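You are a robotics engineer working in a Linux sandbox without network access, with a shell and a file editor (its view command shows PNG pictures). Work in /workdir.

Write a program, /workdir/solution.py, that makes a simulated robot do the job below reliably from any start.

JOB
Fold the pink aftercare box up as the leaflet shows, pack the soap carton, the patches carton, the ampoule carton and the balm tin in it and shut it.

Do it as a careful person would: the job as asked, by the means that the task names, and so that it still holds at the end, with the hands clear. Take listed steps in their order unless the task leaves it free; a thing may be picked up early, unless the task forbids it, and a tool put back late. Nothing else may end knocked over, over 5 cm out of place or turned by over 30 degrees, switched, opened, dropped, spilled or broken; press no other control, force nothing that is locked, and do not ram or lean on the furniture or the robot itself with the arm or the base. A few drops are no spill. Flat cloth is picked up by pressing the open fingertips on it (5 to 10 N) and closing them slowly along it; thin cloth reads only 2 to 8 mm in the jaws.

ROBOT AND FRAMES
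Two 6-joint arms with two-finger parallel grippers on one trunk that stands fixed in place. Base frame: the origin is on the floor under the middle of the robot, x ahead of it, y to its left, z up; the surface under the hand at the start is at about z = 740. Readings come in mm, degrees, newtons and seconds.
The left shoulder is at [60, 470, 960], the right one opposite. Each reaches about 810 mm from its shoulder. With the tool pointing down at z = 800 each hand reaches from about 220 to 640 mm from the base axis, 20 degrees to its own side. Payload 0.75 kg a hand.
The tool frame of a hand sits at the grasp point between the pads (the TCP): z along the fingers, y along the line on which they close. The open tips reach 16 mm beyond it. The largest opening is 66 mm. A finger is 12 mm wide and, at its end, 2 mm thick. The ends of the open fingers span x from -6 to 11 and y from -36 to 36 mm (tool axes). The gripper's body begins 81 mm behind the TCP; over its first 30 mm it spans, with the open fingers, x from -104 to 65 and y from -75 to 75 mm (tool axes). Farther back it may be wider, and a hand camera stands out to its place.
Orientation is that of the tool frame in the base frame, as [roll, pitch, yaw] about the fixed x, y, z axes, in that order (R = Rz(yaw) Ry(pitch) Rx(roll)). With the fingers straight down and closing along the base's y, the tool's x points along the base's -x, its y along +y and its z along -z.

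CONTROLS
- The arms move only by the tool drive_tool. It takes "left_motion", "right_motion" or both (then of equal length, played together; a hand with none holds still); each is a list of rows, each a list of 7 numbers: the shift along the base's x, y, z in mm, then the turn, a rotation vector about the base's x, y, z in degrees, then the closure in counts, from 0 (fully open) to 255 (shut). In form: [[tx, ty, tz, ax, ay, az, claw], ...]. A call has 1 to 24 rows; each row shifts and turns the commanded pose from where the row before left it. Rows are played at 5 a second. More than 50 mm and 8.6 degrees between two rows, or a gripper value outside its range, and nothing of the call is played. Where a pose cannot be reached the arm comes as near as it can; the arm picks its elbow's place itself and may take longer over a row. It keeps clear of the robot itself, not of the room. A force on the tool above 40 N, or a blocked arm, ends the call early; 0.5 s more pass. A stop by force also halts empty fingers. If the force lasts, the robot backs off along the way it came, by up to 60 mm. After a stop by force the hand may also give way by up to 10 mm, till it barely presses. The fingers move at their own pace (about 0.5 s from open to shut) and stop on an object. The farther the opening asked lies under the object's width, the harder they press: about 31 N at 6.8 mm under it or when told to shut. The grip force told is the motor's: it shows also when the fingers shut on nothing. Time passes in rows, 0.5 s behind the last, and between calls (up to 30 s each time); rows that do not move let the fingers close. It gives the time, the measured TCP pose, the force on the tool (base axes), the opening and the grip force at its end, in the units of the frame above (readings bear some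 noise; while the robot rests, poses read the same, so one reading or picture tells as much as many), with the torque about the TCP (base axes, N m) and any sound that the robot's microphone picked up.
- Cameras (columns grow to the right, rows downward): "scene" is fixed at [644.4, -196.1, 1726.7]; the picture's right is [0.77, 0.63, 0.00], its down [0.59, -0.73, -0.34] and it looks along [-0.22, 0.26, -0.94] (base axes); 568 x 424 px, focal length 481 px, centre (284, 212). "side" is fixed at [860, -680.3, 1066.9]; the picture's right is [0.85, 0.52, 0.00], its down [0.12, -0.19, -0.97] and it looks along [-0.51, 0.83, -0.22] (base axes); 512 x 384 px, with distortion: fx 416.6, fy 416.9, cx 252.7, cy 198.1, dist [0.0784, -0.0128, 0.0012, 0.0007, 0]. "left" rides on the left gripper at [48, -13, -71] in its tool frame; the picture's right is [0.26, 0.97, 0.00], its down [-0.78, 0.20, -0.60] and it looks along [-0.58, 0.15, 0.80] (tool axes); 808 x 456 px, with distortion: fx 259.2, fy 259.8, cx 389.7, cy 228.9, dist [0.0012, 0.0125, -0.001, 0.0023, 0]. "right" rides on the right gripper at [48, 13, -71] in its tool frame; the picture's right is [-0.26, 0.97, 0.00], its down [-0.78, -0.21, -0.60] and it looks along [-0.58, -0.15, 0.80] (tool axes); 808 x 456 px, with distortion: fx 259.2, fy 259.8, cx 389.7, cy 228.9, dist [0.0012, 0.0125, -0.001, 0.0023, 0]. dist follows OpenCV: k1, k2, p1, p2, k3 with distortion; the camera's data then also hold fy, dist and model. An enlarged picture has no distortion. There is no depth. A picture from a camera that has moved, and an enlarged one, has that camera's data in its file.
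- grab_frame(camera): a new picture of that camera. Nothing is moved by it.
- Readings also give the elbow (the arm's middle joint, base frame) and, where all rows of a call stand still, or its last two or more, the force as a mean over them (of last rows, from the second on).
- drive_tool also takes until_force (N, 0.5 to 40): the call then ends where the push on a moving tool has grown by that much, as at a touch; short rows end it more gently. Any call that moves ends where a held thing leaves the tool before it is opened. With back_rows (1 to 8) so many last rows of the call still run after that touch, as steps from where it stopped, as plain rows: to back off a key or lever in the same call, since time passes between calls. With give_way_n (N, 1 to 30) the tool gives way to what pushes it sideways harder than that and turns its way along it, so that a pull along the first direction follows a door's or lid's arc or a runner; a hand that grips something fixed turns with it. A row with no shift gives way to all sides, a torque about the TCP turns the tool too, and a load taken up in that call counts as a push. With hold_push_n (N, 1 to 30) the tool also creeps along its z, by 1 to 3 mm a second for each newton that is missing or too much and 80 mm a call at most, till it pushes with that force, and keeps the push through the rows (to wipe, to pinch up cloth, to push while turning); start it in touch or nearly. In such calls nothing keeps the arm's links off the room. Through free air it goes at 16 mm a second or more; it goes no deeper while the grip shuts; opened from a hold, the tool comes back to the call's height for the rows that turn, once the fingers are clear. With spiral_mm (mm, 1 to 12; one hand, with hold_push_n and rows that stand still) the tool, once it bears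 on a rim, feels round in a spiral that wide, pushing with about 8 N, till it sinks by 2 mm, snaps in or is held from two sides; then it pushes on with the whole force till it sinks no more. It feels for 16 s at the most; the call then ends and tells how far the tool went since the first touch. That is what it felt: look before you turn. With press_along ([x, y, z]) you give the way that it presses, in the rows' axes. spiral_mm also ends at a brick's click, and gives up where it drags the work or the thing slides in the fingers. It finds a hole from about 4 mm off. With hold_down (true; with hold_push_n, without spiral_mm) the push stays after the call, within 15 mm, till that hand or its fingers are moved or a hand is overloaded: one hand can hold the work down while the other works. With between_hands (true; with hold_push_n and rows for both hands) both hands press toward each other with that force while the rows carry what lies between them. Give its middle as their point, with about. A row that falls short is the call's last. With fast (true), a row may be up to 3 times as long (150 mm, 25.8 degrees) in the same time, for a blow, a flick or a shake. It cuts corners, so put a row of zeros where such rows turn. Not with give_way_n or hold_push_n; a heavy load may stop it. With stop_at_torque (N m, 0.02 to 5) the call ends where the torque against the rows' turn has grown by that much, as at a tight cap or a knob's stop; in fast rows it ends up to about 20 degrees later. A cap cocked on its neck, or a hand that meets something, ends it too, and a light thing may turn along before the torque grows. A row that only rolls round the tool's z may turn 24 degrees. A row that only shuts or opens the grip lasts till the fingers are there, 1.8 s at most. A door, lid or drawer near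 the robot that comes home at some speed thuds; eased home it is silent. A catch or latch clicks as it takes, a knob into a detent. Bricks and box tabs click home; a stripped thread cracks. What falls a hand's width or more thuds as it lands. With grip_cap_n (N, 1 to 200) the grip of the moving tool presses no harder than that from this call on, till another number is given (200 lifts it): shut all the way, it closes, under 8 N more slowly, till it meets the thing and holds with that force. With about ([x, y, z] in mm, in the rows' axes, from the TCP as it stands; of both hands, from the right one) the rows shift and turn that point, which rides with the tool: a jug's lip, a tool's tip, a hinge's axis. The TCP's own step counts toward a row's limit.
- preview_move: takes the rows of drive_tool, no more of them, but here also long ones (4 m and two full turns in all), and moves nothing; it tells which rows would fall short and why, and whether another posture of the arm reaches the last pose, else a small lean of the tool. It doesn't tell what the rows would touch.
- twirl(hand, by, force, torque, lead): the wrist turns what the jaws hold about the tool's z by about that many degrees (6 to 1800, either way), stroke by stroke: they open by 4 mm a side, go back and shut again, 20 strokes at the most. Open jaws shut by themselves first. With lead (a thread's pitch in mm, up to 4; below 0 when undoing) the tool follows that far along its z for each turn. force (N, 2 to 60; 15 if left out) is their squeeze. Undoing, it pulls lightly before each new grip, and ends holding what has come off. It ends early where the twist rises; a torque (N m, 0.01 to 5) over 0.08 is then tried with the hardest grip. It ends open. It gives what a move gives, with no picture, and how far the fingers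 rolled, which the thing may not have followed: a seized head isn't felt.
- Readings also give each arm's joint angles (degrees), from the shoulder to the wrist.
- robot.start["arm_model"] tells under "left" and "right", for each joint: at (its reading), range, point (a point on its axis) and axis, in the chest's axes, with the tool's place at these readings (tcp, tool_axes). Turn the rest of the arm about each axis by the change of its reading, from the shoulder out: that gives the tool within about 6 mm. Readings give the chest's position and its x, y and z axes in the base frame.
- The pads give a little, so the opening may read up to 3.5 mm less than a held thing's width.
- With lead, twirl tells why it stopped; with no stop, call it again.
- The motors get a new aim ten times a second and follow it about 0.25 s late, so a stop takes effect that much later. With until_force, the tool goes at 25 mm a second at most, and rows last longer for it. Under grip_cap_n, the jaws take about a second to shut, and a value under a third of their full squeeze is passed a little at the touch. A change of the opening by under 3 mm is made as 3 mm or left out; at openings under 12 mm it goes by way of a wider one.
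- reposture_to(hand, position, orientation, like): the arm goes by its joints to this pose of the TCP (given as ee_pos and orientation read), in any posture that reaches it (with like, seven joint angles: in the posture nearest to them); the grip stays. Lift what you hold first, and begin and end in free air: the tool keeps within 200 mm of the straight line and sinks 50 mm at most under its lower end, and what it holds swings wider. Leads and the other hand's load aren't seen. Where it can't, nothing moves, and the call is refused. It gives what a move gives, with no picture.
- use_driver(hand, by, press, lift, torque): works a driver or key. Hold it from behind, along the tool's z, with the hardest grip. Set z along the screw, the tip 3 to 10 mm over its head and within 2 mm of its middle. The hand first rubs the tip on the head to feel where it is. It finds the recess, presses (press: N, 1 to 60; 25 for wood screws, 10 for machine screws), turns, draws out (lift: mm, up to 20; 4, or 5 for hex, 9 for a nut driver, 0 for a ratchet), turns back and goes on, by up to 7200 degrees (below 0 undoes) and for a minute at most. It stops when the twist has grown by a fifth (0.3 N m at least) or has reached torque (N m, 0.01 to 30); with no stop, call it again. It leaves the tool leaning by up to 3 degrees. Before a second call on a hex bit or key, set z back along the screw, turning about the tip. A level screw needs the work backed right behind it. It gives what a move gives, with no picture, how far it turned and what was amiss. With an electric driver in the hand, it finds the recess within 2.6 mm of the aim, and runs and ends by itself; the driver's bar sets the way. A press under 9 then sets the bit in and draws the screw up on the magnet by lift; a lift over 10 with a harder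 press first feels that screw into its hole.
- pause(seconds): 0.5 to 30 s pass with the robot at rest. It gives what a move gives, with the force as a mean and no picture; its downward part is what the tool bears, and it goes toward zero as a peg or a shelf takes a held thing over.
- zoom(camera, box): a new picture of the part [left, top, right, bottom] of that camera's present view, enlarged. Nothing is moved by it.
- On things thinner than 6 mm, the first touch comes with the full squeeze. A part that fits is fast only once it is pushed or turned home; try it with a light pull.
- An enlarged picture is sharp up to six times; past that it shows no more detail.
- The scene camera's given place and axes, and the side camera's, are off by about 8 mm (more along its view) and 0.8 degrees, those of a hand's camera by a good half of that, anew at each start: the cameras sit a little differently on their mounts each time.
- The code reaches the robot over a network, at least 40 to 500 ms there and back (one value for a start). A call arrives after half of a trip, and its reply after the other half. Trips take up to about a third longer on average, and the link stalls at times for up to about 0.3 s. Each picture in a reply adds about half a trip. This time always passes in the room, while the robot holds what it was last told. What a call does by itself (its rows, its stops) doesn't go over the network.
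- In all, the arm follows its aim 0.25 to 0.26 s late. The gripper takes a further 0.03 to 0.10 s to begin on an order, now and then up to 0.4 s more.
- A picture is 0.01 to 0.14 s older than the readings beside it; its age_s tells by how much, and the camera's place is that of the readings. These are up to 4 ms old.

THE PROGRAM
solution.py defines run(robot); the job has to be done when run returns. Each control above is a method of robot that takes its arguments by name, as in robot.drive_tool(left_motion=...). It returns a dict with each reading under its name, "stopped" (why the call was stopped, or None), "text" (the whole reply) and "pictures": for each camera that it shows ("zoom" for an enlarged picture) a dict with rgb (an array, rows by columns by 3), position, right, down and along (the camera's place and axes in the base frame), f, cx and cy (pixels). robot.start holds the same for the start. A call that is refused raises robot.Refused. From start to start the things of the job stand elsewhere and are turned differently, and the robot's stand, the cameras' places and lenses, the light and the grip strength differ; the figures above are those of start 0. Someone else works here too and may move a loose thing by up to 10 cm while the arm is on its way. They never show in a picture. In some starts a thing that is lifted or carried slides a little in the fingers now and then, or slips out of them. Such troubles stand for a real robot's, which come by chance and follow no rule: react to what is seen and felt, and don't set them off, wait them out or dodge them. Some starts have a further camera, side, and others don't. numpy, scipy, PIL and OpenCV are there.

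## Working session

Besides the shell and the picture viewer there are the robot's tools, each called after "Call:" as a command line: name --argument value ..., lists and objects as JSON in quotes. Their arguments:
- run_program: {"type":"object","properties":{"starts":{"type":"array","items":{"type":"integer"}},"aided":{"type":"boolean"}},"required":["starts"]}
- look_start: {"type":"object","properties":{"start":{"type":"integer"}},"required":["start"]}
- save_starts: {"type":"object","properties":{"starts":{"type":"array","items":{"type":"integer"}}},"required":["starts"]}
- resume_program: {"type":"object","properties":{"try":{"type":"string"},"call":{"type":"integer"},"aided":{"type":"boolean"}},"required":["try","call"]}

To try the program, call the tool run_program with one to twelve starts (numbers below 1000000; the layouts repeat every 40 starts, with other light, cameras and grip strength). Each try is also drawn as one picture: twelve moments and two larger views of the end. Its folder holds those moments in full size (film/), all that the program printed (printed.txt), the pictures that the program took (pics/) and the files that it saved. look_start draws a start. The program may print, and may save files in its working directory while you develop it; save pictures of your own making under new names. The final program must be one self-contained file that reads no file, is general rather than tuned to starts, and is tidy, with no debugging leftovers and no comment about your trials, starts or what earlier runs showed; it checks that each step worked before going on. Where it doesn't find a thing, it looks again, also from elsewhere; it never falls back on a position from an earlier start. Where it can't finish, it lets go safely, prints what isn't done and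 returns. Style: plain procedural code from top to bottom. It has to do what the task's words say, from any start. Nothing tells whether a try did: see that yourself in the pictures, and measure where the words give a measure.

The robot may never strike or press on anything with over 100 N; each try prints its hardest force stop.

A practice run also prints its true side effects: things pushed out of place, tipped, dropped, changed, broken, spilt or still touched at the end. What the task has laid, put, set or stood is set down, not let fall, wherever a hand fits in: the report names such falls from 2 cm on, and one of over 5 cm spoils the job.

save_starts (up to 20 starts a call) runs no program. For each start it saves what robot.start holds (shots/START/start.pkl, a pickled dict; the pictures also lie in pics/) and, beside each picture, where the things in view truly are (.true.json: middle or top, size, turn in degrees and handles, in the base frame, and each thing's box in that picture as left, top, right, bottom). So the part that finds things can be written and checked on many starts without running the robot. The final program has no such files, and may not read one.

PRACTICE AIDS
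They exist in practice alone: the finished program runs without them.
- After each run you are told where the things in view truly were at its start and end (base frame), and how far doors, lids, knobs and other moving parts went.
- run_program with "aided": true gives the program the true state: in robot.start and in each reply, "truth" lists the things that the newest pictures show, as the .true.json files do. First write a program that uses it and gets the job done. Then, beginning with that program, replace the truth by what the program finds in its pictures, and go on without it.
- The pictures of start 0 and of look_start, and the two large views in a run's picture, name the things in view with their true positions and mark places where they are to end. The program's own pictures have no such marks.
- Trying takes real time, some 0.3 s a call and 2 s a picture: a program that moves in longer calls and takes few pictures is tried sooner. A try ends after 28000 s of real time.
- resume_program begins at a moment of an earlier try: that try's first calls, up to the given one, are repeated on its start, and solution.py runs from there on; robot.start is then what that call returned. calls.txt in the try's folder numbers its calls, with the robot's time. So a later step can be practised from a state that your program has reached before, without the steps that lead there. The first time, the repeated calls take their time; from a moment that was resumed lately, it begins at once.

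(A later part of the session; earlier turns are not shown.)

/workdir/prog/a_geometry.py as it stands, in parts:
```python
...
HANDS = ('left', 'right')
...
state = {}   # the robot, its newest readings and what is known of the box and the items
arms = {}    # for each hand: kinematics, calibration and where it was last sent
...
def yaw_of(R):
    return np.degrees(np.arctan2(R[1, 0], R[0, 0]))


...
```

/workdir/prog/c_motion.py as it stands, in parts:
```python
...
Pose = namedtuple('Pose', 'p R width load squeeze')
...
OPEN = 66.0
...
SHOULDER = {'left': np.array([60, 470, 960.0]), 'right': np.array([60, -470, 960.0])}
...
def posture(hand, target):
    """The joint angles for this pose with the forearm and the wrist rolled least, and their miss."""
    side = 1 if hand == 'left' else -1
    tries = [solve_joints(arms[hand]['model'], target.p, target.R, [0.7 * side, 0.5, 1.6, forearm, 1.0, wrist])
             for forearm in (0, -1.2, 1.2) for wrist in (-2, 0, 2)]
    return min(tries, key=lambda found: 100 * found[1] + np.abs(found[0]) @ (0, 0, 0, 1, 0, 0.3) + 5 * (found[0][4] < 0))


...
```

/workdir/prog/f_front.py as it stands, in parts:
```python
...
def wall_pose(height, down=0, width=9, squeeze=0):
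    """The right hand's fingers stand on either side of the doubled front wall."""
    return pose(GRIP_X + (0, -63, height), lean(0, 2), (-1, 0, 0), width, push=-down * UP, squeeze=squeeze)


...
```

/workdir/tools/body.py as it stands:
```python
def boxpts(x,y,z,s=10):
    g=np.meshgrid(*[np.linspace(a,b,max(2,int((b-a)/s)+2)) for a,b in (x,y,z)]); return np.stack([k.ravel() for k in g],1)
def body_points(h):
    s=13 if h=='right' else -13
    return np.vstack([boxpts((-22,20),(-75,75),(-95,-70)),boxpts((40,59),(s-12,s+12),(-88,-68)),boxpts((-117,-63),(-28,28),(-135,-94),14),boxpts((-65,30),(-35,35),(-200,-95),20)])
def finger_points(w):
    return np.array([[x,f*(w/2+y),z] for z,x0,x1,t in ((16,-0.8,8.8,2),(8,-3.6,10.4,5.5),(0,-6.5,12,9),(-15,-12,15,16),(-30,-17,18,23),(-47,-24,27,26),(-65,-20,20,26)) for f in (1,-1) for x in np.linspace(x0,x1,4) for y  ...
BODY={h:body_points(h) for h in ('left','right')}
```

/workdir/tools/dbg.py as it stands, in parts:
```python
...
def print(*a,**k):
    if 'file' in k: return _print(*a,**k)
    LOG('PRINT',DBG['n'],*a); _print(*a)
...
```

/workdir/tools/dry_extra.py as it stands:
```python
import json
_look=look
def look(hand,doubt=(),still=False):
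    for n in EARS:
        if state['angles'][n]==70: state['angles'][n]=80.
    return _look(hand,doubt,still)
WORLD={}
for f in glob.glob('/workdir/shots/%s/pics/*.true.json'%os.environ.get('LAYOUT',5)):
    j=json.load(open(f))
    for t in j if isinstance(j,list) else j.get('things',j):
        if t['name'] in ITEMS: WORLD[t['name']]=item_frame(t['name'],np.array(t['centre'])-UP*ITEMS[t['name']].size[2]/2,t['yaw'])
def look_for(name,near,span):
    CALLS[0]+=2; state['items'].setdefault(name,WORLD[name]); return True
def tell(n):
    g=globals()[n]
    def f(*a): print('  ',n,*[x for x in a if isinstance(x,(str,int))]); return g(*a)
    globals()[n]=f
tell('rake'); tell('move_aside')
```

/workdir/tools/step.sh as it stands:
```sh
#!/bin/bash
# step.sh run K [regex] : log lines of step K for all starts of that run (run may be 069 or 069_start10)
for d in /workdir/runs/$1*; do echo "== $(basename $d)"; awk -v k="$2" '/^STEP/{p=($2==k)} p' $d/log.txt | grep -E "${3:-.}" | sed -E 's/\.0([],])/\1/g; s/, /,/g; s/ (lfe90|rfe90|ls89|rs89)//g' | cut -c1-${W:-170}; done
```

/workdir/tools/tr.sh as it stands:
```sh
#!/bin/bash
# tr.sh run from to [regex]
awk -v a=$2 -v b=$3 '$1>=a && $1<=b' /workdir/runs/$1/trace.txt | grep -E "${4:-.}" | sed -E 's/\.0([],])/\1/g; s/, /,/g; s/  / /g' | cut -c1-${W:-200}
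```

```bash
cd /workdir && tools/step.sh 069_start10 9 | cut -c1-170; tools/step.sh 069_start16 9 | cut -c1-170;  tools/step.sh 069_start18 7 | cut -c1-170; for s in 14 15 19; do tools/step.sh 069_start$s 9 | cut -c1-170; done; cat tools/dry.py
```

```text
== 069_start10
STEP 9 fold the back wall up call 605 t 1261
PRINT 606 Could not fold the back wall up: the right hand cannot reach a pose
 look 613 find_box l   211/0.95/0.8 [376,110,-19] err [-0,1,0] nudge 0.1 wt=81(87) fl=57(nan)
PRINT 614 Could not fold the back wall up: the right hand cannot reach a pose
GAVE UP
== 069_start16
STEP 9 fold the back wall up call 570 t 1091
PRINT 572 Could not fold the back wall up: the right hand cannot reach a pose
 look 579 find_box l   221/0.94/0.5 [362,114,-15] err [4,3,1] nudge 0.3 wt=81(88) fl=58(nan)
PRINT 580 Could not fold the back wall up: the right hand cannot reach a pose
GAVE UP
== 069_start18
STEP 7 crease the wings call 753 t 1653
 look 757 fold_flat l   224/0.86/0.5 [381,111,-16] err [13,2,1] nudge 0.1 wt=82(88) rw=-0(0)
   shut_on_edge 762 right wing 5 -> 49.4 
   catch_edge 765 right wing 5 -> False 
 look 768 fold_flat l   181/0.94/0.6 [381,122,-19] err [12,4,0] nudge 0.2 wt=82(88) rw=0(1)
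   shut_on_edge 773 right wing 5 -> 46.7 
   catch_edge 776 right wing 5 -> False 
 look 779 fold_flat l   183/0.92/0.6 [382,128,-20] err [12,4,0] nudge 0.2 wt=82(88) rw=1(2)
   shut_on_edge 784 right wing 5 -> 48.6 
   catch_edge 787 right wing 5 -> False 
PRINT 788 Could not crease the wings: the right hand cannot reach a pose
 look 795 find_box l   223/0.99/0.7 [382,133,-22] err [12,3,0] nudge 0.1 wt=82(88) rw=9(nan)
PRINT 796 Could not crease the wings: the right hand cannot reach a pose
GAVE UP
== 069_start14
STEP 9 fold the back wall up call 722 t 1413
 look 726 hold_front r   78/0.99/1.4 [364,109,-21] err [0,2,1] nudge 0.2 
 look 734 raise_back l   178/0.98/1.2 [352,97,-19] err [-9,-7,-0] nudge 0.1 bw=-0(-0) lid=1(nan) fl=57(nan)
   ~ lift_lid 740 fl48 iw97 fw90 wt83 lid13 lw86 rw90 [362,103,-20,0]
   lift_lid 742 ->  
 look 745 raise_back l   176/0.97/0.8 [351,97,-19] err [-10,-6,-0] nudge 0.2 bw=18(20) lid=3(nan) fl=54(nan)
   ~ lift_lid 751 fl45 iw97 fw90 wt83 lid10 lw86 rw90 [363,103,-20,0]
   lift_lid 753 ->  
 look 756 raise_back l   180/0.97/0.8 [352,97,-20] err [-11,-5,-1] nudge 0.2 bw=21(23) lid=2(nan) fl=51(nan)
   ~ lift_lid 762 fl44 iw97 fw90 wt83 lid9 lw86 rw90 [364,102,-20,0]
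   lift_lid 764 ->  
 look 767 raise_back l   176/0.96/0.8 [353,97,-20] err [-10,-5,-0] nudge 0.2 bw=22(23) lid=3(nan) fl=51(nan)
   ~ push_lid_up 773 iw97 fw90 lid7 wt83 fl52 lw86 rw90 [363,102,-19,2]
   push_lid_up 775 ->  
 look 778 raise_back l   148/0.92/1.4 [349,100,-20] err [-14,-2,-1] nudge 0.3 bw=42(nan) lid=1(nan) fl=51(52)
== 069_start15
STEP 9 fold the back wall up call 591 t 1357
 look 595 hold_front r   55/0.98/2.1 [378,101,-20] err [-3,-1,-0] nudge 0.2 wt=81(89) iw=95(90)
 look 603 raise_back l   173/0.94/1.1 [364,99,-19] err [-7,-5,0] nudge 0.0 wt=81(89) bw=0(-1) lid=-0(nan) fl=59(nan)
   ~ lift_lid 609 fl51 fw90 iw91 wt89 lid13 rw90 lw86 [371,103,-19,0]
   lift_lid 611 ->  
 look 614 raise_back l   154/0.84/0.8 [365,100,-19] err [-6,-3,-0] nudge 0.2 wt=81(89) bw=18(20) lid=4(nan) fl=59(nan)
   ~ lift_lid 620 fl52 fw90 iw91 wt89 lid10 rw89 lw86 [371,103,-19,0]
   lift_lid 622 ->  
 look 625 raise_back l   173/0.95/0.8 [363,99,-19] err [-7,-4,-0] nudge 0.1 wt=81(89) bw=20(22) lid=3(nan) fl=57(nan)
   ~ lift_lid 631 fl49 fw90 iw91 wt89 lid9 rw89 lw86 [370,103,-19,0]
   lift_lid 633 ->  
 look 636 raise_back l   170/0.94/0.8 [363,99,-20] err [-7,-4,-1] nudge 0.1 wt=81(89) bw=21(23) lid=3(nan) fl=54(nan)
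   ~ push_lid_up 642 iw91 fw90 lid7 wt89 fl54 rw89 lw86 [369,102,-19,2]
   push_lid_up 644 ->  
 look 647 raise_back l   149/0.93/1.4 [359,100,-19] err [-10,-2,-0] nudge 0.2 wt=81(89) bw=40(nan) lid=4(nan) fl=54(54)
== 069_start19
STEP 9 fold the back wall up call 618 t 1241
 look 623 hold_front r   67/1.00/1.3 [375,97,-12] err [-0,3,0] nudge 0.0 
 look 631 raise_back l   184/0.95/1.1 [371,105,-16] err [4,5,2] nudge 0.1 bw=-1(-0) lid=0(nan) fl=57(nan)
   ~ lift_lid 637 fl48 iw100 fw90 wt80 lid13 lw86 rw84 [368,98,-19,0]
   lift_lid 639 ->  
 look 642 raise_back l   177/0.94/0.9 [371,104,-17] err [4,6,1] nudge 0.0 bw=18(20) lid=2(nan) fl=54(nan)
   ~ lift_lid 648 fl45 iw100 fw90 wt80 lid10 lw86 rw84 [368,98,-19,0]
   lift_lid 650 ->  
 look 653 raise_back l   175/0.94/0.8 [370,104,-18] err [3,6,1] nudge 0.1 bw=20(23) lid=4(nan) fl=52(nan)
   ~ lift_lid 659 fl44 iw100 fw90 wt80 lid9 lw86 rw84 [368,98,-20,0]
   lift_lid 661 ->  
 look 664 raise_back l   177/0.94/0.9 [371,104,-18] err [4,6,1] nudge 0.1 bw=22(23) lid=3(nan) fl=49(nan)
   ~ push_lid_up 670 iw100 fw90 wt80 lid7 fl49 lw86 rw84 [367,98,-19,1]
   push_lid_up 672 ->  
 look 675 raise_back l  direct 158/0.90/1.2 [372,103,-18] err [5,5,1] nudge 0.1 bw=39(nan) lid=6(nan) fl=48(49)
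# dry run of the program: reach, wrist pitch, clearances. usage: dry.py [x y yaw] [noise]
import sys,glob,os,pickle,numpy as np
from scipy.spatial.distance import cdist
os.chdir('/tmp')
for f_ in sorted(glob.glob('/workdir/prog/[a-z]_*.py')): exec(open(f_).read())
exec(open('/workdir/tools/body.py').read())
A_=[float(a) for a in sys.argv[1:]]; START=A_[:3] or (338,89,-21); NOISE=A_[3] if len(A_)>3 else 0; rng=np.random.default_rng(int(A_[4]) if len(A_)>4 else 0)
cur={}; worst={}; LIM=dict(pitch=12,elbow=26,table=12,plat=15,lim=8,hands=22,body=8,fly=10); where=['']
def box_points():
    fr=panel_frames(state['angles']); return np.vstack([placed(fr,EDGE_PANEL,EDGE_PLACE),placed(fr,FACE_PANEL,FACE_PLACE)])@state['box'][0].T+state['box'][1]
def check(h,q,w,flying):
    p,R,J,P=chain(arms[h]['model'],q); b=BODY[h]@R.T+p; f=finger_points(w)@R.T+p; arm=np.linspace(P[2],P[4],12); a=np.vstack([b,f]); cur[h]=(a,arm); rg=arms[h]['model']['range']
    m={'pitch':abs(np.degrees(q[4])),'elbow':np.degrees(q[2]),'table':b[:,2].min()-740,'plat':np.hypot(np.maximum(a[:,0]-190,0),np.maximum(a[:,2]-833,0)).min(),'lim':np.degrees(np.minimum(q-rg[:,0],rg[:,1]-q).min())}; jl=np.minimum(q-rg[:,0],rg[:,1]-q).argmin()
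    if 'box' in state:
        B=box_points()[::2]; m['body']=cdist(b[::2],B).min()
        if flying: m['fly']=cdist(f,B).min()
    o=cur.get('left' if h=='right' else 'right')
    if o: m['hands']=min(cdist(a[::2],o[0][::2]).min(),cdist(a,o[1]).min()-30,cdist(arm,o[0]).min()-30,cdist(arm,o[1]).min()-60)
    for k,v in m.items():
        if v<LIM[k]: key=(where[0],h[0],k+str(jl)*(k=='lim')); worst[key]=min(worst.get(key,1e9),round(v))
_cf=commands_for
def commands_for(hand,path,speed,rows=None):
    names=[]; f=sys._getframe(1)
    while f and f.f_code.co_name!='<module>': names.append(f.f_code.co_name); f=f.f_back
    where[0]='<'.join([n for n in names if n[0]!='<' and n not in('go','attempt')][:3]); q=arms[hand]['q']; w=arms[hand]['aim'].width
    out=_cf(hand,path,speed,rows); M=arms[hand]['model']
    for p,R,c in out[::-1][::2][::-1]:
        q=solve_joints(M,p,R,q)[0]; check(hand,q,max(66*(1-c/255),path[-1].width if path[-1].squeeze else 0),'travel' in names)
    return out
SAG*=0; YIELD*=0; FRICTION*=0; CALLS=[0]
class Fake:
    start=pickle.load(open('/workdir/shots/5/start.pkl','rb')); Refused=KeyError
    def drive_tool(s,**k): CALLS[0]+=1; return {**s.start,'stopped':None,'text':''}
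    reposture_to=pause=drive_tool
def read_joints(hand): return arms[hand]['q'] if 'q' in arms[hand] else posture(hand,Pose(*arms[hand]['sent'],0,0,0))[0]
_reading=reading
def reading(hand,name): return arms[hand].get('aim',Pose(0,0,66,0,0)).width if name=='gripper_width' else 10 if name=='grip_force' else _reading(hand,name)
PIC=dict(rgb=np.full((456,808,3),200,np.uint8),f=259.2,fy=259.8,cx=389.7,cy=228.9,dist=[0,0,0,0,0]); Fake.grab_frame=lambda s,camera:{'pictures':{camera:PIC}}
def fit_mount(hand,view): return True
def find_steps(image,valid,pixels,normals,reach): return np.zeros(len(pixels)),np.full(len(pixels),.5)
def true_joints(hand): return arms[hand]['q']
LOOKS=os.environ.get('LOOKS')
def look(hand,doubt=(),still=False):
    CALLS[0]+=2; doubt={k:1 for g in doubt for k in g}
    if 'seen' not in state: state.update(seen=1,box=flat_frame(*START))
    if LOOKS and state['calibrated']:
        v=hand_view(hand); o=cur.get('left' if hand=='right' else 'right')
        if o:
            px,ins=to_pixels(v,(o[0]-v['t'])@v['R']); m=np.zeros(v['open'].shape,np.uint8)
            for p,d in zip(px[ins],np.linalg.norm(o[0]-v['t'],axis=1)[ins]): cv2.circle(m,(int(p[0]),int(p[1])),int(259*9/d)+1,1,-1)
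            hide(v,m)
        A=state['angles']; fit=fit_box(v,state['box'],A,{n:2.0 if abs(A[n])>3 else 0.7 for n in A}|dict.fromkeys(doubt or {},6.0),(3.,1.)); f=sys._getframe(1)
        while f.f_code.co_name in('approach','<genexpr>','<lambda>','look'): f=f.f_back
        sp=np.sqrt(np.diag(fit['covariance'])) if fit['found'] else np.zeros(6)
        print('   look',f.f_code.co_name,hand[0],fit['found'],sp.round(1).tolist(),' '.join(f"{n}:{fit['spread'][n]:.1f}" for n in doubt or {}))
    return True
if os.path.exists('/workdir/tools/dry_extra.py'): exec(open('/workdir/tools/dry_extra.py').read())
start_up(Fake())
for name,step in STEPS:
    try: step()
    except Trouble as e: print('TROUBLE',name,where[0],e); break
    if worst: print(name,CALLS[0],' | '.join(f'{k[0]} {k[1]} {k[2]}={v}' for k,v in worst.items()))
    worst.clear()
print('calls',CALLS[0])
```

```bash
cd /workdir && cat > tools/off.py <<'E'
# exec this, then load(run,k): program state of a step, offline
import sys,glob,pickle,numpy as np
for f_ in sorted(glob.glob('/workdir/prog/[a-z]_*.py')): exec(open(f_).read())
np.set_printoptions(precision=2,suppress=True,linewidth=200)
def load(run,k):
    _,n,cams,s,a,r=pickle.load(open(f'/workdir/runs/{run}/st_{k}.pkl','rb')); state.update(s,readings=r); arms.update(a)
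    for h in HANDS: arms[h]['aim']=Pose(*arms[h]['aim'])
E
cat > /tmp/t.py <<'E'
exec(open('/workdir/tools/off.py').read())
for run,k in (('069_start10',9),('069_start16',9),('069_start14',9)):
    load(run,k); print(run,state['box'][1],yaw_of(state['box'][0]),state['estimate'][6:12])
    for h in (130,110,80,22): q,m=posture('right',wall_pose(h,width=OPEN)); print(h,np.degrees(q),m,np.linalg.norm((wall_pose(h).p-SHOULDER['right'])[:2]))
print(np.degrees(arms['right']['model']['range']))
E
python /tmp/t.py; tools/step.sh 069 6 | cut -c1-150 | grep -v "~"; tools/step.sh 069_start10 7 | cut -c1-150;  tools/step.sh 069_start10 8 | cut -c1-150
```

```text
069_start10 [374.84 111.67 740.  ] -18.63017269036712 [-0.49 -0.35  0.15  1.98  1.59  3.44]
130 [ 58.62  70.     2.     0.51 110.22  77.38] 3.2352761195703263 602.7328559539515
110 [58.62 66.03 16.65  0.49 95.38 77.25] 0.0016412120309858456 602.7328559539515
80 [58.62 64.11 26.22  0.49 87.72 77.18] 0.0002019672636250637 602.7328559539515
22 [58.62 66.91 31.76  0.5  79.39 77.11] 5.843238077525631e-05 602.7328559539515
069_start16 [359.86 116.72 740.  ] -14.959257312120528 [ 1.16  0.03  0.09 -2.96 -0.41  1.7 ]
130 [ 59.71  70.     2.     0.59 107.22  74.8 ] 2.1546614119064498 601.5939901996511
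110 [59.71 64.43 19.85  0.57 93.8  74.67] 0.00026572084439614605 601.5939901996511
80 [59.71 63.38 27.68  0.57 87.03 74.6 ] 0.00016793567536760854 601.5939901996511
22 [59.71 66.37 32.85  0.58 78.87 74.51] 6.877617516553981e-05 601.5939901996511
069_start14 [355.72 101.57 740.  ] -22.563569469733572 [-1.   -0.    0.14  2.5  -0.4  -3.57]
130 [60.17 53.01 38.39  0.3  86.63 82.67] 4.678604147614497e-05 582.2949899961651
110 [60.17 53.43 41.41  0.3  83.19 82.65] 2.7352410600216237e-05 582.2949899961651
80 [60.17 54.75 44.63  0.31 78.65 82.63] 2.058994187708789e-05 582.2949899961651
22 [60.17 59.02 47.58  0.32 71.42 82.59] 2.5611493478203887e-05 582.2949899961651
[[-175.  175.]
 [-104.   70.]
 [   2.  178.]
 [-175.  175.]
 [-105.  126.]
 [-175.  175.]]
== 069_start10
STEP 6 fold the back ears in call 439 t 910
 look 443 hold_front r   91/0.99/1.4 [366,93,-33] err [-8,-1,0] nudge 0.1 iw=96(90)
 look 451 fold_ear l   148/0.98/1.2 [365,104,-17] err [-1,-0,1] nudge 0.2 lbe=-0(-1)
 look 459 fold_ear l   166/0.98/0.9 [365,104,-17] err [-1,1,1] nudge 0.2 lbe=84(84)
 look 462 fold_ear l   166/0.97/1.0 [363,103,-17] err [-3,0,1] nudge 0.3 rbe=-5(-5)
 look 470 fold_ear l   204/0.97/0.8 [365,104,-17] err [-1,1,1] nudge 0.1 rbe=83(83)
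== 069_start14
STEP 6 fold the back ears in call 500 t 982
 look 504 hold_front r   59/1.00/1.6 [364,93,-31] err [-1,3,1] nudge 0.0 
 look 512 fold_ear l   148/0.99/1.1 [355,92,-19] err [-8,-9,0] nudge 0.1 lbe=-1(-1)
 look 520 fold_ear l   171/0.98/0.8 [355,93,-19] err [-8,-7,0] nudge 0.1 lbe=83(84)
 look 523 fold_ear l   175/0.98/0.9 [354,93,-19] err [-9,-7,-0] nudge 0.2 rbe=-5(-5)
 look 531 fold_ear l   207/0.97/0.6 [355,94,-19] err [-8,-6,0] nudge 0.2 rbe=83(84)
== 069_start15
STEP 6 fold the back ears in call 393 t 894
 look 397 hold_front r   51/0.98/2.3 [369,108,-28] err [-5,-3,1] nudge 0.0 wt=84(91) iw=96(88)
 look 405 fold_ear l   154/0.98/1.2 [365,95,-19] err [-6,-8,0] nudge 0.2 lbe=-0(-1) wt=84(91) iw=96(90)
 look 413 fold_ear l   171/0.98/0.9 [363,95,-19] err [-7,-7,0] nudge 0.1 lbe=84(84) wt=84(91) iw=96(90)
 look 416 fold_ear l   192/0.93/0.9 [364,94,-19] err [-6,-8,0] nudge 0.1 rbe=12(-8) wt=84(91) iw=96(90)
 look 424 fold_ear l   210/0.96/0.6 [364,95,-19] err [-6,-7,0] nudge 0.1 rbe=86(86) wt=84(91) iw=96(90)
== 069_start16
STEP 6 fold the back ears in call 387 t 737
 look 391 hold_front r   80/0.98/1.5 [376,99,-33] err [-1,-2,-0] nudge 0.1 wt=84(90) iw=96(89)
 look 399 fold_ear l   152/0.99/1.2 [366,107,-17] err [4,2,1] nudge 0.2 lbe=-1(-1) wt=84(90) iw=96(91)
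 look 407 fold_ear l   170/0.98/0.9 [365,108,-17] err [4,4,1] nudge 0.1 lbe=84(84) wt=84(90) iw=96(91)
 look 410 fold_ear l   192/0.97/1.0 [365,105,-17] err [4,1,1] nudge 0.2 rbe=1(0) wt=84(90) iw=96(91)
 look 418 fold_ear l   207/0.95/0.7 [366,106,-17] err [5,2,1] nudge 0.3 rbe=83(84) wt=84(90) iw=96(91)
== 069_start18
STEP 6 fold the back ears in call 719 t 1571
 look 723 hold_front r   85/0.94/1.4 [374,94,-34] err [2,-4,-1] nudge 0.1 wt=84(90) iw=96(89)
 look 731 fold_ear l   149/0.98/1.2 [371,107,-17] err [11,-0,1] nudge 0.2 lbe=0(-1) wt=84(90) iw=96(91)
 look 739 fold_ear l   169/0.97/0.9 [370,107,-17] err [10,2,1] nudge 0.1 lbe=83(83) wt=84(90) iw=96(91)
 look 742 fold_ear l   180/0.98/0.8 [371,106,-17] err [11,1,1] nudge 0.1 rbe=-11(-10) wt=84(90) iw=96(91)
 look 750 fold_ear l   207/0.96/0.7 [372,106,-17] err [12,1,1] nudge 0.1 rbe=84(85) wt=84(90) iw=96(91)
== 069_start19
STEP 6 fold the back ears in call 447 t 904
 look 451 hold_front r   58/1.00/1.5 [366,102,-32] err [-2,2,0] nudge 0.0 
 look 459 fold_ear l   153/0.99/1.3 [367,103,-16] err [5,2,2] nudge 0.1 lbe=1(-0)
 look 467 fold_ear l   171/0.99/1.0 [366,105,-16] err [3,4,2] nudge 0.2 lbe=83(83)
 look 470 fold_ear l   184/0.97/0.9 [366,104,-17] err [3,3,1] nudge 0.1 rbe=-7(-7)
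 look 478 fold_ear l   210/0.97/0.6 [368,104,-17] err [5,4,1] nudge 0.3 rbe=89(89)
== 069_start10
STEP 7 crease the wings call 473 t 988
 look 477 fold_flat l   202/0.98/0.6 [371,107,-17] err [1,1,1] nudge 0.2 rw=0(0)
   shut_on_edge 482 right wing 5 -> 47.7 
   catch_edge 485 right wing 5 -> False 
 look 488 fold_flat l   205/0.98/0.6 [370,116,-19] err [1,1,1] nudge 0.2 rw=4(3)
   shut_on_edge 493 right wing 5 -> 47.5 
   ~ catch_edge 496 rw54 rbe83 lbe84 [370,114,-19,0]
   catch_edge 498 right wing 5 -> True 
 look 501 fold_flat l   234/0.94/0.4 [370,114,-18] err [-0,0,0] nudge 0.3 rw=13(28)
   ~ bend_panel 512 rw124 rbe83 lbe84 [370,114,-18,0]
   bend_panel 515 right wing 17.3 116.2 ->  
 look 518 fold_flat l   236/0.98/0.6 [370,114,-18] err [0,1,1] nudge 0.2 wt=81(87) rw=72(71)
   ~ bend_panel 526 rw153 rbe83 lbe84 iw92 [370,113,-19,0]
   bend_panel 528 right wing 44.7 149.7 ->  
 look 531 fold_flat l   178/0.96/0.6 [370,116,-18] err [0,2,1] nudge 0.0 wt=81(87) rw=92(90)
 look 535 fold_flat l   103/1.00/1.8 [370,116,-18] err [-0,2,1] nudge 0.1 wt=81(87) lw=1(1)
   shut_on_edge 540 left wing 5 -> 47.0 
   ~ catch_edge 543 lw59 lbe84 rw90 rbe83 [368,116,-18,0]
   catch_edge 545 left wing 5 -> True 
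 look 548 fold_flat l   100/0.99/1.7 [371,117,-18] err [0,3,1] nudge 0.1 wt=81(87) lw=30(31)
   ~ bend_panel 559 lw134 lbe84 rw90 rbe83 [371,114,-19,0]
   bend_panel 562 left wing 21.6 126.4 ->  
 look 565 fold_flat l   98/1.00/1.8 [375,115,-18] err [-0,2,1] nudge 0.1 wt=81(87) lw=78(78)
   ~ bend_panel 572 lw144 rw90 lbe84 rbe83 iw92 [375,113,-19,0]
   bend_panel 574 left wing 45.8 149.7 ->  
 look 577 fold_flat l   98/1.00/1.8 [378,113,-19] err [1,2,0] nudge 0.1 wt=81(87) lw=85(85)
== 069_start10
STEP 8 crease the flap call 577 t 1203
 look 580 fold_flat l   87/1.00/1.7 [377,112,-19] err [-0,1,0] nudge 0.0 wt=81(87) fl=-0(1)
   shut_on_edge 585 flap 7 -> 47.7 
   ~ catch_edge 588 fl52 rw90 lw85 rbe83 lbe84 [377,110,-19,0]
   catch_edge 590 flap 7 -> True 
 look 593 fold_flat l   87/1.00/1.6 [376,111,-18] err [-0,2,1] nudge 0.1 wt=81(87) fl=29(26)
   ~ bend_panel 600 fl98 rw90 lw85 rbe83 lbe84 [376,109,-19,0]
   bend_panel 602 flap 20.1 89.7 ->  
 look 605 fold_flat l   89/0.99/1.7 [375,112,-19] err [-1,3,0] nudge 0.1 wt=81(87) fl=59(56)
```

```bash
cd /workdir && for s in 10 14 15 16 18 19; do echo -n "$s: "; grep "shut_on_edge\|  catch_edge" runs/069_start$s/log.txt | grep -v "~" | awk '/shut_on/{printf "%s%s %s ", substr($3,1,1),substr($4,1,1),$NF} /catch/{printf "%s| ",substr($NF,1,1)}'; echo; done; tools/tr.sh 069_start18 758 765 | cut -c1-110;  tools/tr.sh 069_start18 769 776 | cut -c1-110; tools/tr.sh 069_start10 478 498 | cut -c1-110; grep offsets runs/069*/log.txt
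```

```text
10: ls 56.7 F| rs 59.6 F| rs 60.3 F| iw 51.0 F| iw 48.6 T| rw 47.7 F| rw 47.5 T| lw 47.0 T| f7 47.7 T| 
14: ls 58.0 F| rs 58.4 F| rs 57.8 F| rs 58.6 F| rs 56.1 T| iw 49.6 F| iw 49.1 T| rw 47.7 F| rw 48.1 F| rw 47.2 T| lw 47.2 T| f7 48.1 F| f7 46.4 T| 
15: ls 56.6 F| rs 57.6 F| rs 56.6 F| iw 53.7 F| iw 49.0 T| rw 46.1 F| rw 44.9 T| lw 45.8 T| f7 49.1 F| f7 49.3 F| f7 47.3 F| f7 48.4 T| 
16: ls 56.3 F| rs 57.7 F| rs 57.4 F| iw 51.9 F| iw 49.6 F| iw 48.4 T| rw 46.4 F| rw 46.1 F| lw 45.8 T| f7 48.7 T| 
18: ls 58.9 T| rs 59.7 F| rs 60.8 T| iw 53.2 F| iw 51.3 T| rw 49.4 F| rw 46.7 F| rw 48.6 F| 
19: ls 58.0 T| rs 58.8 F| rs 58.6 F| iw 50.2 F| iw 48.2 T| rw 46.2 F| rw 45.6 T| lw 47.6 T| f7 46.8 T| 
758 level_tilt l [101.3,193.8,12.5] off [-2.7,-0.1,0.7] F [1,-0,3] w 54.3/54 g 0.1
759 level_tilt l [100.7,194,4.2] off [-3.3,0,0.3] F [0,1,19] w 54.3/54 g 0.3
760 level_tilt l [102.1,194.2,3.4] off [-1.8,0.3,-1.1] F [-8,2,14] w 53.6/54 g 0.1
761 shut_on_edge l [101.8,193.9,1.4] off [-2.2,-0.1,0.3] F [2,-0,18] w 53.6/54 g 0.0
762 shut_on_edge l [99.5,193.9,2.8] off [-1,-0,0.2] F [6,0,19] w 49.4/47 g 7.6
763 catch_edge l [79.7,190.9,2.7] off [-11.7,-3.1,-15.6] F [-2,0,10] w 0.0/44 g 15.5
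764 end_pinch l [110,193.1,14.9] off [-0.2,-0.9,1.5] F [-7,1,2] w 66.1/66 g 0.1
765 end_pinch l [111.1,192.1,87.1] off [0.8,-1.8,2.9] F [1,-0,-3] w 66.1/66 g 0.1
769 level_tilt l [104.6,195.2,12.2] off [0.6,1.3,0.3] F [1,0,2] w 54.3/54 g 0.1
770 level_tilt l [103.2,195.3,4.3] off [-0.8,1.4,0.5] F [1,0,16] w 54.0/54 g 0.0
771 level_tilt l [103.9,195.4,3.3] off [0,1.5,-1.2] F [-6,2,11] w 54.0/54 g 0.1
772 shut_on_edge l [103.6,195,1.4] off [-0.5,1.2,0.5] F [5,1,17] w 54.0/54 g 0.0
773 shut_on_edge l [101.1,195.1,3.2] off [0.4,1.2,0.6] F [10,1,16] w 46.7/47 g 6.6
774 catch_edge l [77.3,190.9,3.2] off [-14.1,-3,-15] F [0,-1,8] w 0.0/44 g 0.1
775 end_pinch l [110.8,193,15.7] off [0.6,-1,2.3] F [-7,1,1] w 66.1/66 g 0.0
776 end_pinch l [111.4,192.3,87.9] off [1.1,-1.6,3.7] F [-1,0,-3] w 66.1/66 g 0.1
478 level_tilt l [102.1,195.4,10.5] off [-1.9,1.5,-1.4] F [1,0,2] w 54.5/54 g 0.1
479 level_tilt l [102.4,195.5,3.8] off [-1.6,1.5,-0.1] F [4,1,16] w 54.5/54 g 0.0
480 level_tilt l [102.7,195.4,3.3] off [-1.2,1.4,-1.2] F [-6,2,12] w 54.0/54 g 0.1
481 shut_on_edge l [102.6,195.1,1.1] off [-1.5,1.2,-0.1] F [5,-1,18] w 54.0/54 g 0.1
482 shut_on_edge l [100,194.9,2.8] off [-0.6,1,-0] F [7,-1,18] w 47.7/47 g 6.8
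483 catch_edge l [82,192.8,9.4] off [-9.5,-1.2,-9] F [-1,-1,14] w 18.6/44 g 0.0
484 end_pinch l [109,194.5,13.6] off [-1.2,0.5,0.2] F [-8,0,2] w 65.8/66 g 0.1
485 end_pinch l [109.2,194.9,85.2] off [-1,0.9,1] F [0,-0,-3] w 65.8/66 g 0.1
486 travel l [39.8,195.9,96] off [-0.5,1.9,1.8] F [8,-2,-3] w 65.8/66 g 0.1
487 look l [37.7,196.4,96] off [-2.4,2.4,1.8] F [4,-0,-3] w 65.8/66 g 0.0 r [71.5,-383,246.3] off [0.1,0.1,2.3
489 level_tilt l [103.6,195.9,12.4] off [-0.5,1.9,0.5] F [1,-1,2] w 53.8/54 g 0.1
490 level_tilt l [102.5,196.3,3.8] off [-1.6,2.4,-0.1] F [5,1,17] w 53.8/54 g 0.1
491 level_tilt l [102.6,196.5,3.3] off [-1.4,2.6,-1.2] F [-7,1,11] w 53.5/54 g 0.0
492 shut_on_edge l [102.4,196.2,1] off [-1.6,2.3,-0.3] F [5,0,17] w 53.3/54 g 0.1
493 shut_on_edge l [99.9,195.9,2.8] off [-0.7,2,-0] F [8,-1,18] w 47.5/47 g 7.7
494 catch_edge l [89.9,194.4,18.1] off [-1.8,0.4,-0.6] F [3,-2,17] w 39.3/44 g 7.5
495 catch_edge l [90,194.4,18] off [-1.8,0.4,-0.7] F [4,-0,18] w 39.3/44 g 8.2 r [90.2,-388.2,246.3] off [0.1,
497 end_pinch l [109.9,195,14.5] off [-0.3,0.9,1.1] F [-8,2,2] w 65.9/66 g 0.0
498 end_pinch l [110.8,194.2,85.9] off [0.6,0.2,1.7] F [0,-1,-3] w 65.9/66 g 0.1
runs/069_start10/log.txt:  offsets [-0.0, 0.1, 0.1, -1.2, 1.0, -0.7, -0.5, -0.4, 0.1, 2.0, 1.6, 3.4]
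runs/069_start14/log.txt:  offsets [-0.4, 0.1, -0.2, 2.8, 1.5, -4.4, -1.0, -0.0, 0.1, 2.5, -0.4, -3.6]
runs/069_start15/log.txt:  offsets [-0.0, 0.1, -0.1, 1.8, 1.0, -1.8, 0.8, 0.2, -0.2, -2.3, 1.5, -1.2]
runs/069_start16/log.txt:  offsets [-0.1, 0.0, 0.2, -1.7, -0.4, 0.4, 1.2, 0.0, 0.1, -3.0, -0.4, 1.7]
runs/069_start18/log.txt:  offsets [0.3, 0.2, 0.2, -2.4, -2.8, 0.1, -0.2, 0.7, -0.7, -1.7, 1.5, -0.8]
runs/069_start19/log.txt:  offsets [-0.1, 0.0, 0.3, -2.5, -0.1, 1.2, -0.8, -0.2, 0.4, 2.3, 0.1, -1.6]
```

```bash
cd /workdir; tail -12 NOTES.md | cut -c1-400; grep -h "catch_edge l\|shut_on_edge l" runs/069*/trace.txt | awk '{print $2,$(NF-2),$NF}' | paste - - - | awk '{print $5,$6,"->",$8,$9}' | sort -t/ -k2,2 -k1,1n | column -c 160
```

```text
(no output)
```

```bash
cd /workdir && python - <<'E'
import glob,re
for d in sorted(glob.glob('runs/069*')):
    T={}
    for l in open(d+'/trace.txt'): T[int(l.split()[0])]=l
    L=open(d+'/log.txt').read().split('\n'); out=[]
    for i,l in enumerate(L):
        if l.strip().startswith('shut_on_edge'):
            w=l.split(); n=int(w[1]); nm=w[2][0]+w[3][0]
            f=lambda k: re.search(r'F (\[.*?\]) w ([\d.]+)/\d+ g ([\d.]+)',T[k]).groups()
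            nxt=[x for x in L[i:] if x.startswith(' look')][0].split()[-1] if any(x.startswith(' look') for x in L[i:]) else ''
            nx=[x for x in L[i:] if x.startswith(' look')][0]; m=re.search((nm if nm!='f7' else 'fl')+r'=\S+',nx)
            a,b=f(n),f(n+1); out.append(f"{nm} {a[1]}/{a[2]}>{b[1]}/{b[2]} {m and m.group(0)[3:]}")
    print(d[-2:],' | '.join(out))
E
```

```text
10 ls 56.7/8.8>51.9/4.4 27(23) | rs 59.6/8.6>0.0/24.0 2(2) | rs 60.3/8.5>32.8/0.2 15(14) | iw 51.0/8.5>30.0/0.1 1(1) | iw 48.6/8.5>45.9/5.0 22(24) | rw 47.7/6.8>18.6/0.0 4(3) | rw 47.5/7.7>39.3/7.5 13(28) | lw 47.0/8.0>43.3/5.5 30(31) | f7 47.7/8.0>40.9/1.3 29(26)
14 ls 58.0/7.8>49.8/0.2 23(24) | rs 58.4/8.3>12.0/0.2 1(1) | rs 57.8/8.9>30.9/0.1 1(1) | rs 58.6/8.3>14.3/0.2 7(8) | rs 56.1/8.4>46.2/6.0 34(29) | iw 49.6/6.8>31.5/0.0 -2(2) | iw 49.1/8.4>46.0/9.7 24(25) | rw 47.7/8.5>10.3/0.0 None | rw 48.1/8.4>0.0/27.0 6(8) | rw 47.2/7.5>39.7/4.3 29(31) | lw 47.2/8.2>43.5/7.5 30(30) | f7 48.1/5.5>17.4/0.0 3(4) | f7 46.4/9.2>39.7/9.7 31(29)
15 ls 56.6/8.7>38.5/0.2 22(22) | rs 57.6/5.7>29.9/0.1 3(3) | rs 56.6/8.8>32.8/0.0 18(16) | iw 53.7/9.0>28.3/0.0 9(10) | iw 49.0/8.6>45.4/6.6 24(31) | rw 46.1/8.9>17.2/0.0 6(6) | rw 44.9/7.8>39.3/7.4 25(30) | lw 45.8/8.4>39.5/9.3 26(27) | f7 49.1/6.0>17.9/0.0 1(0) | f7 49.3/4.7>11.4/0.1 -1(0) | f7 47.3/9.0>21.6/0.0 4(6) | f7 48.4/8.6>39.3/5.5 32(30)
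16 ls 56.3/8.7>36.8/0.1 13(11) | rs 57.7/8.7>5.2/0.1 5(4) | rs 57.4/8.5>18.3/0.0 18(18) | iw 51.9/8.9>24.6/0.0 -0(-0) | iw 49.6/9.2>27.8/0.0 0(2) | iw 48.4/8.9>46.1/7.1 4(23) | rw 46.4/8.8>0.0/26.8 5(4) | rw 46.1/8.4>0.0/3.1 17(16) | lw 45.8/5.9>40.3/2.8 24(26) | f7 48.7/9.0>40.6/0.2 29(26)
18 ls 58.9/6.9>52.8/4.7 27(26) | rs 59.7/7.6>30.0/0.0 6(5) | rs 60.8/7.1>47.1/7.4 27(27) | iw 53.2/6.2>33.4/0.0 2(0) | iw 51.3/7.1>49.0/5.0 23(24) | rw 49.4/7.6>0.0/15.5 0(1) | rw 46.7/6.6>0.0/0.1 1(2) | rw 48.6/6.9>0.0/22.8 9(nan)
19 ls 58.0/5.1>52.8/5.6 30(30) | rs 58.8/6.8>22.0/0.0 1(1) | rs 58.6/6.3>30.6/0.2 13(12) | iw 50.2/7.5>4.6/0.1 2(7) | iw 48.2/7.1>45.8/8.2 33(28) | rw 46.2/6.1>0.0/21.1 5(6) | rw 45.6/7.8>39.2/6.8 14(28) | lw 47.6/7.1>43.0/6.0 29(30) | f7 46.8/7.1>39.6/7.9 28(26)
```

```bash
cd /workdir
cat > /tmp/e.py <<'E'
exec(open('/workdir/tools/ed.py').read())
import os; os.chdir('/workdir/prog')
E
cat tools/ed.py; cat tools/dry_extra.py
```

```text
import os
def _p(f): return '/workdir/'+f if os.path.exists('/workdir/'+f) else '/workdir/prog/'+f
def sub(f,a,b,n=1):
    f=_p(f); s=open(f).read(); assert s.count(a)>=1,(f,a); open(f,'w').write(s.replace(a,b) if n==0 else s.replace(a,b,n))
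def between(f,a,b,new):
    f=_p(f); s=open(f).read(); i=s.index(a); j=s.index(b,i) if b else len(s); open(f,'w').write(s[:i]+new+s[j:])
import json
_look=look
def look(hand,doubt=(),still=False):
    for n in EARS:
        if state['angles'][n]==70: state['angles'][n]=80.
    return _look(hand,doubt,still)
WORLD={}
for f in glob.glob('/workdir/shots/%s/pics/*.true.json'%os.environ.get('LAYOUT',5)):
    j=json.load(open(f))
    for t in j if isinstance(j,list) else j.get('things',j):
        if t['name'] in ITEMS: WORLD[t['name']]=item_frame(t['name'],np.array(t['centre'])-UP*ITEMS[t['name']].size[2]/2,t['yaw'])
def look_for(name,near,span):
    CALLS[0]+=2; state['items'].setdefault(name,WORLD[name]); return True
def tell(n):
    g=globals()[n]
    def f(*a): print('  ',n,*[x for x in a if isinstance(x,(str,int))]); return g(*a)
    globals()[n]=f
tell('rake'); tell('move_aside')
```

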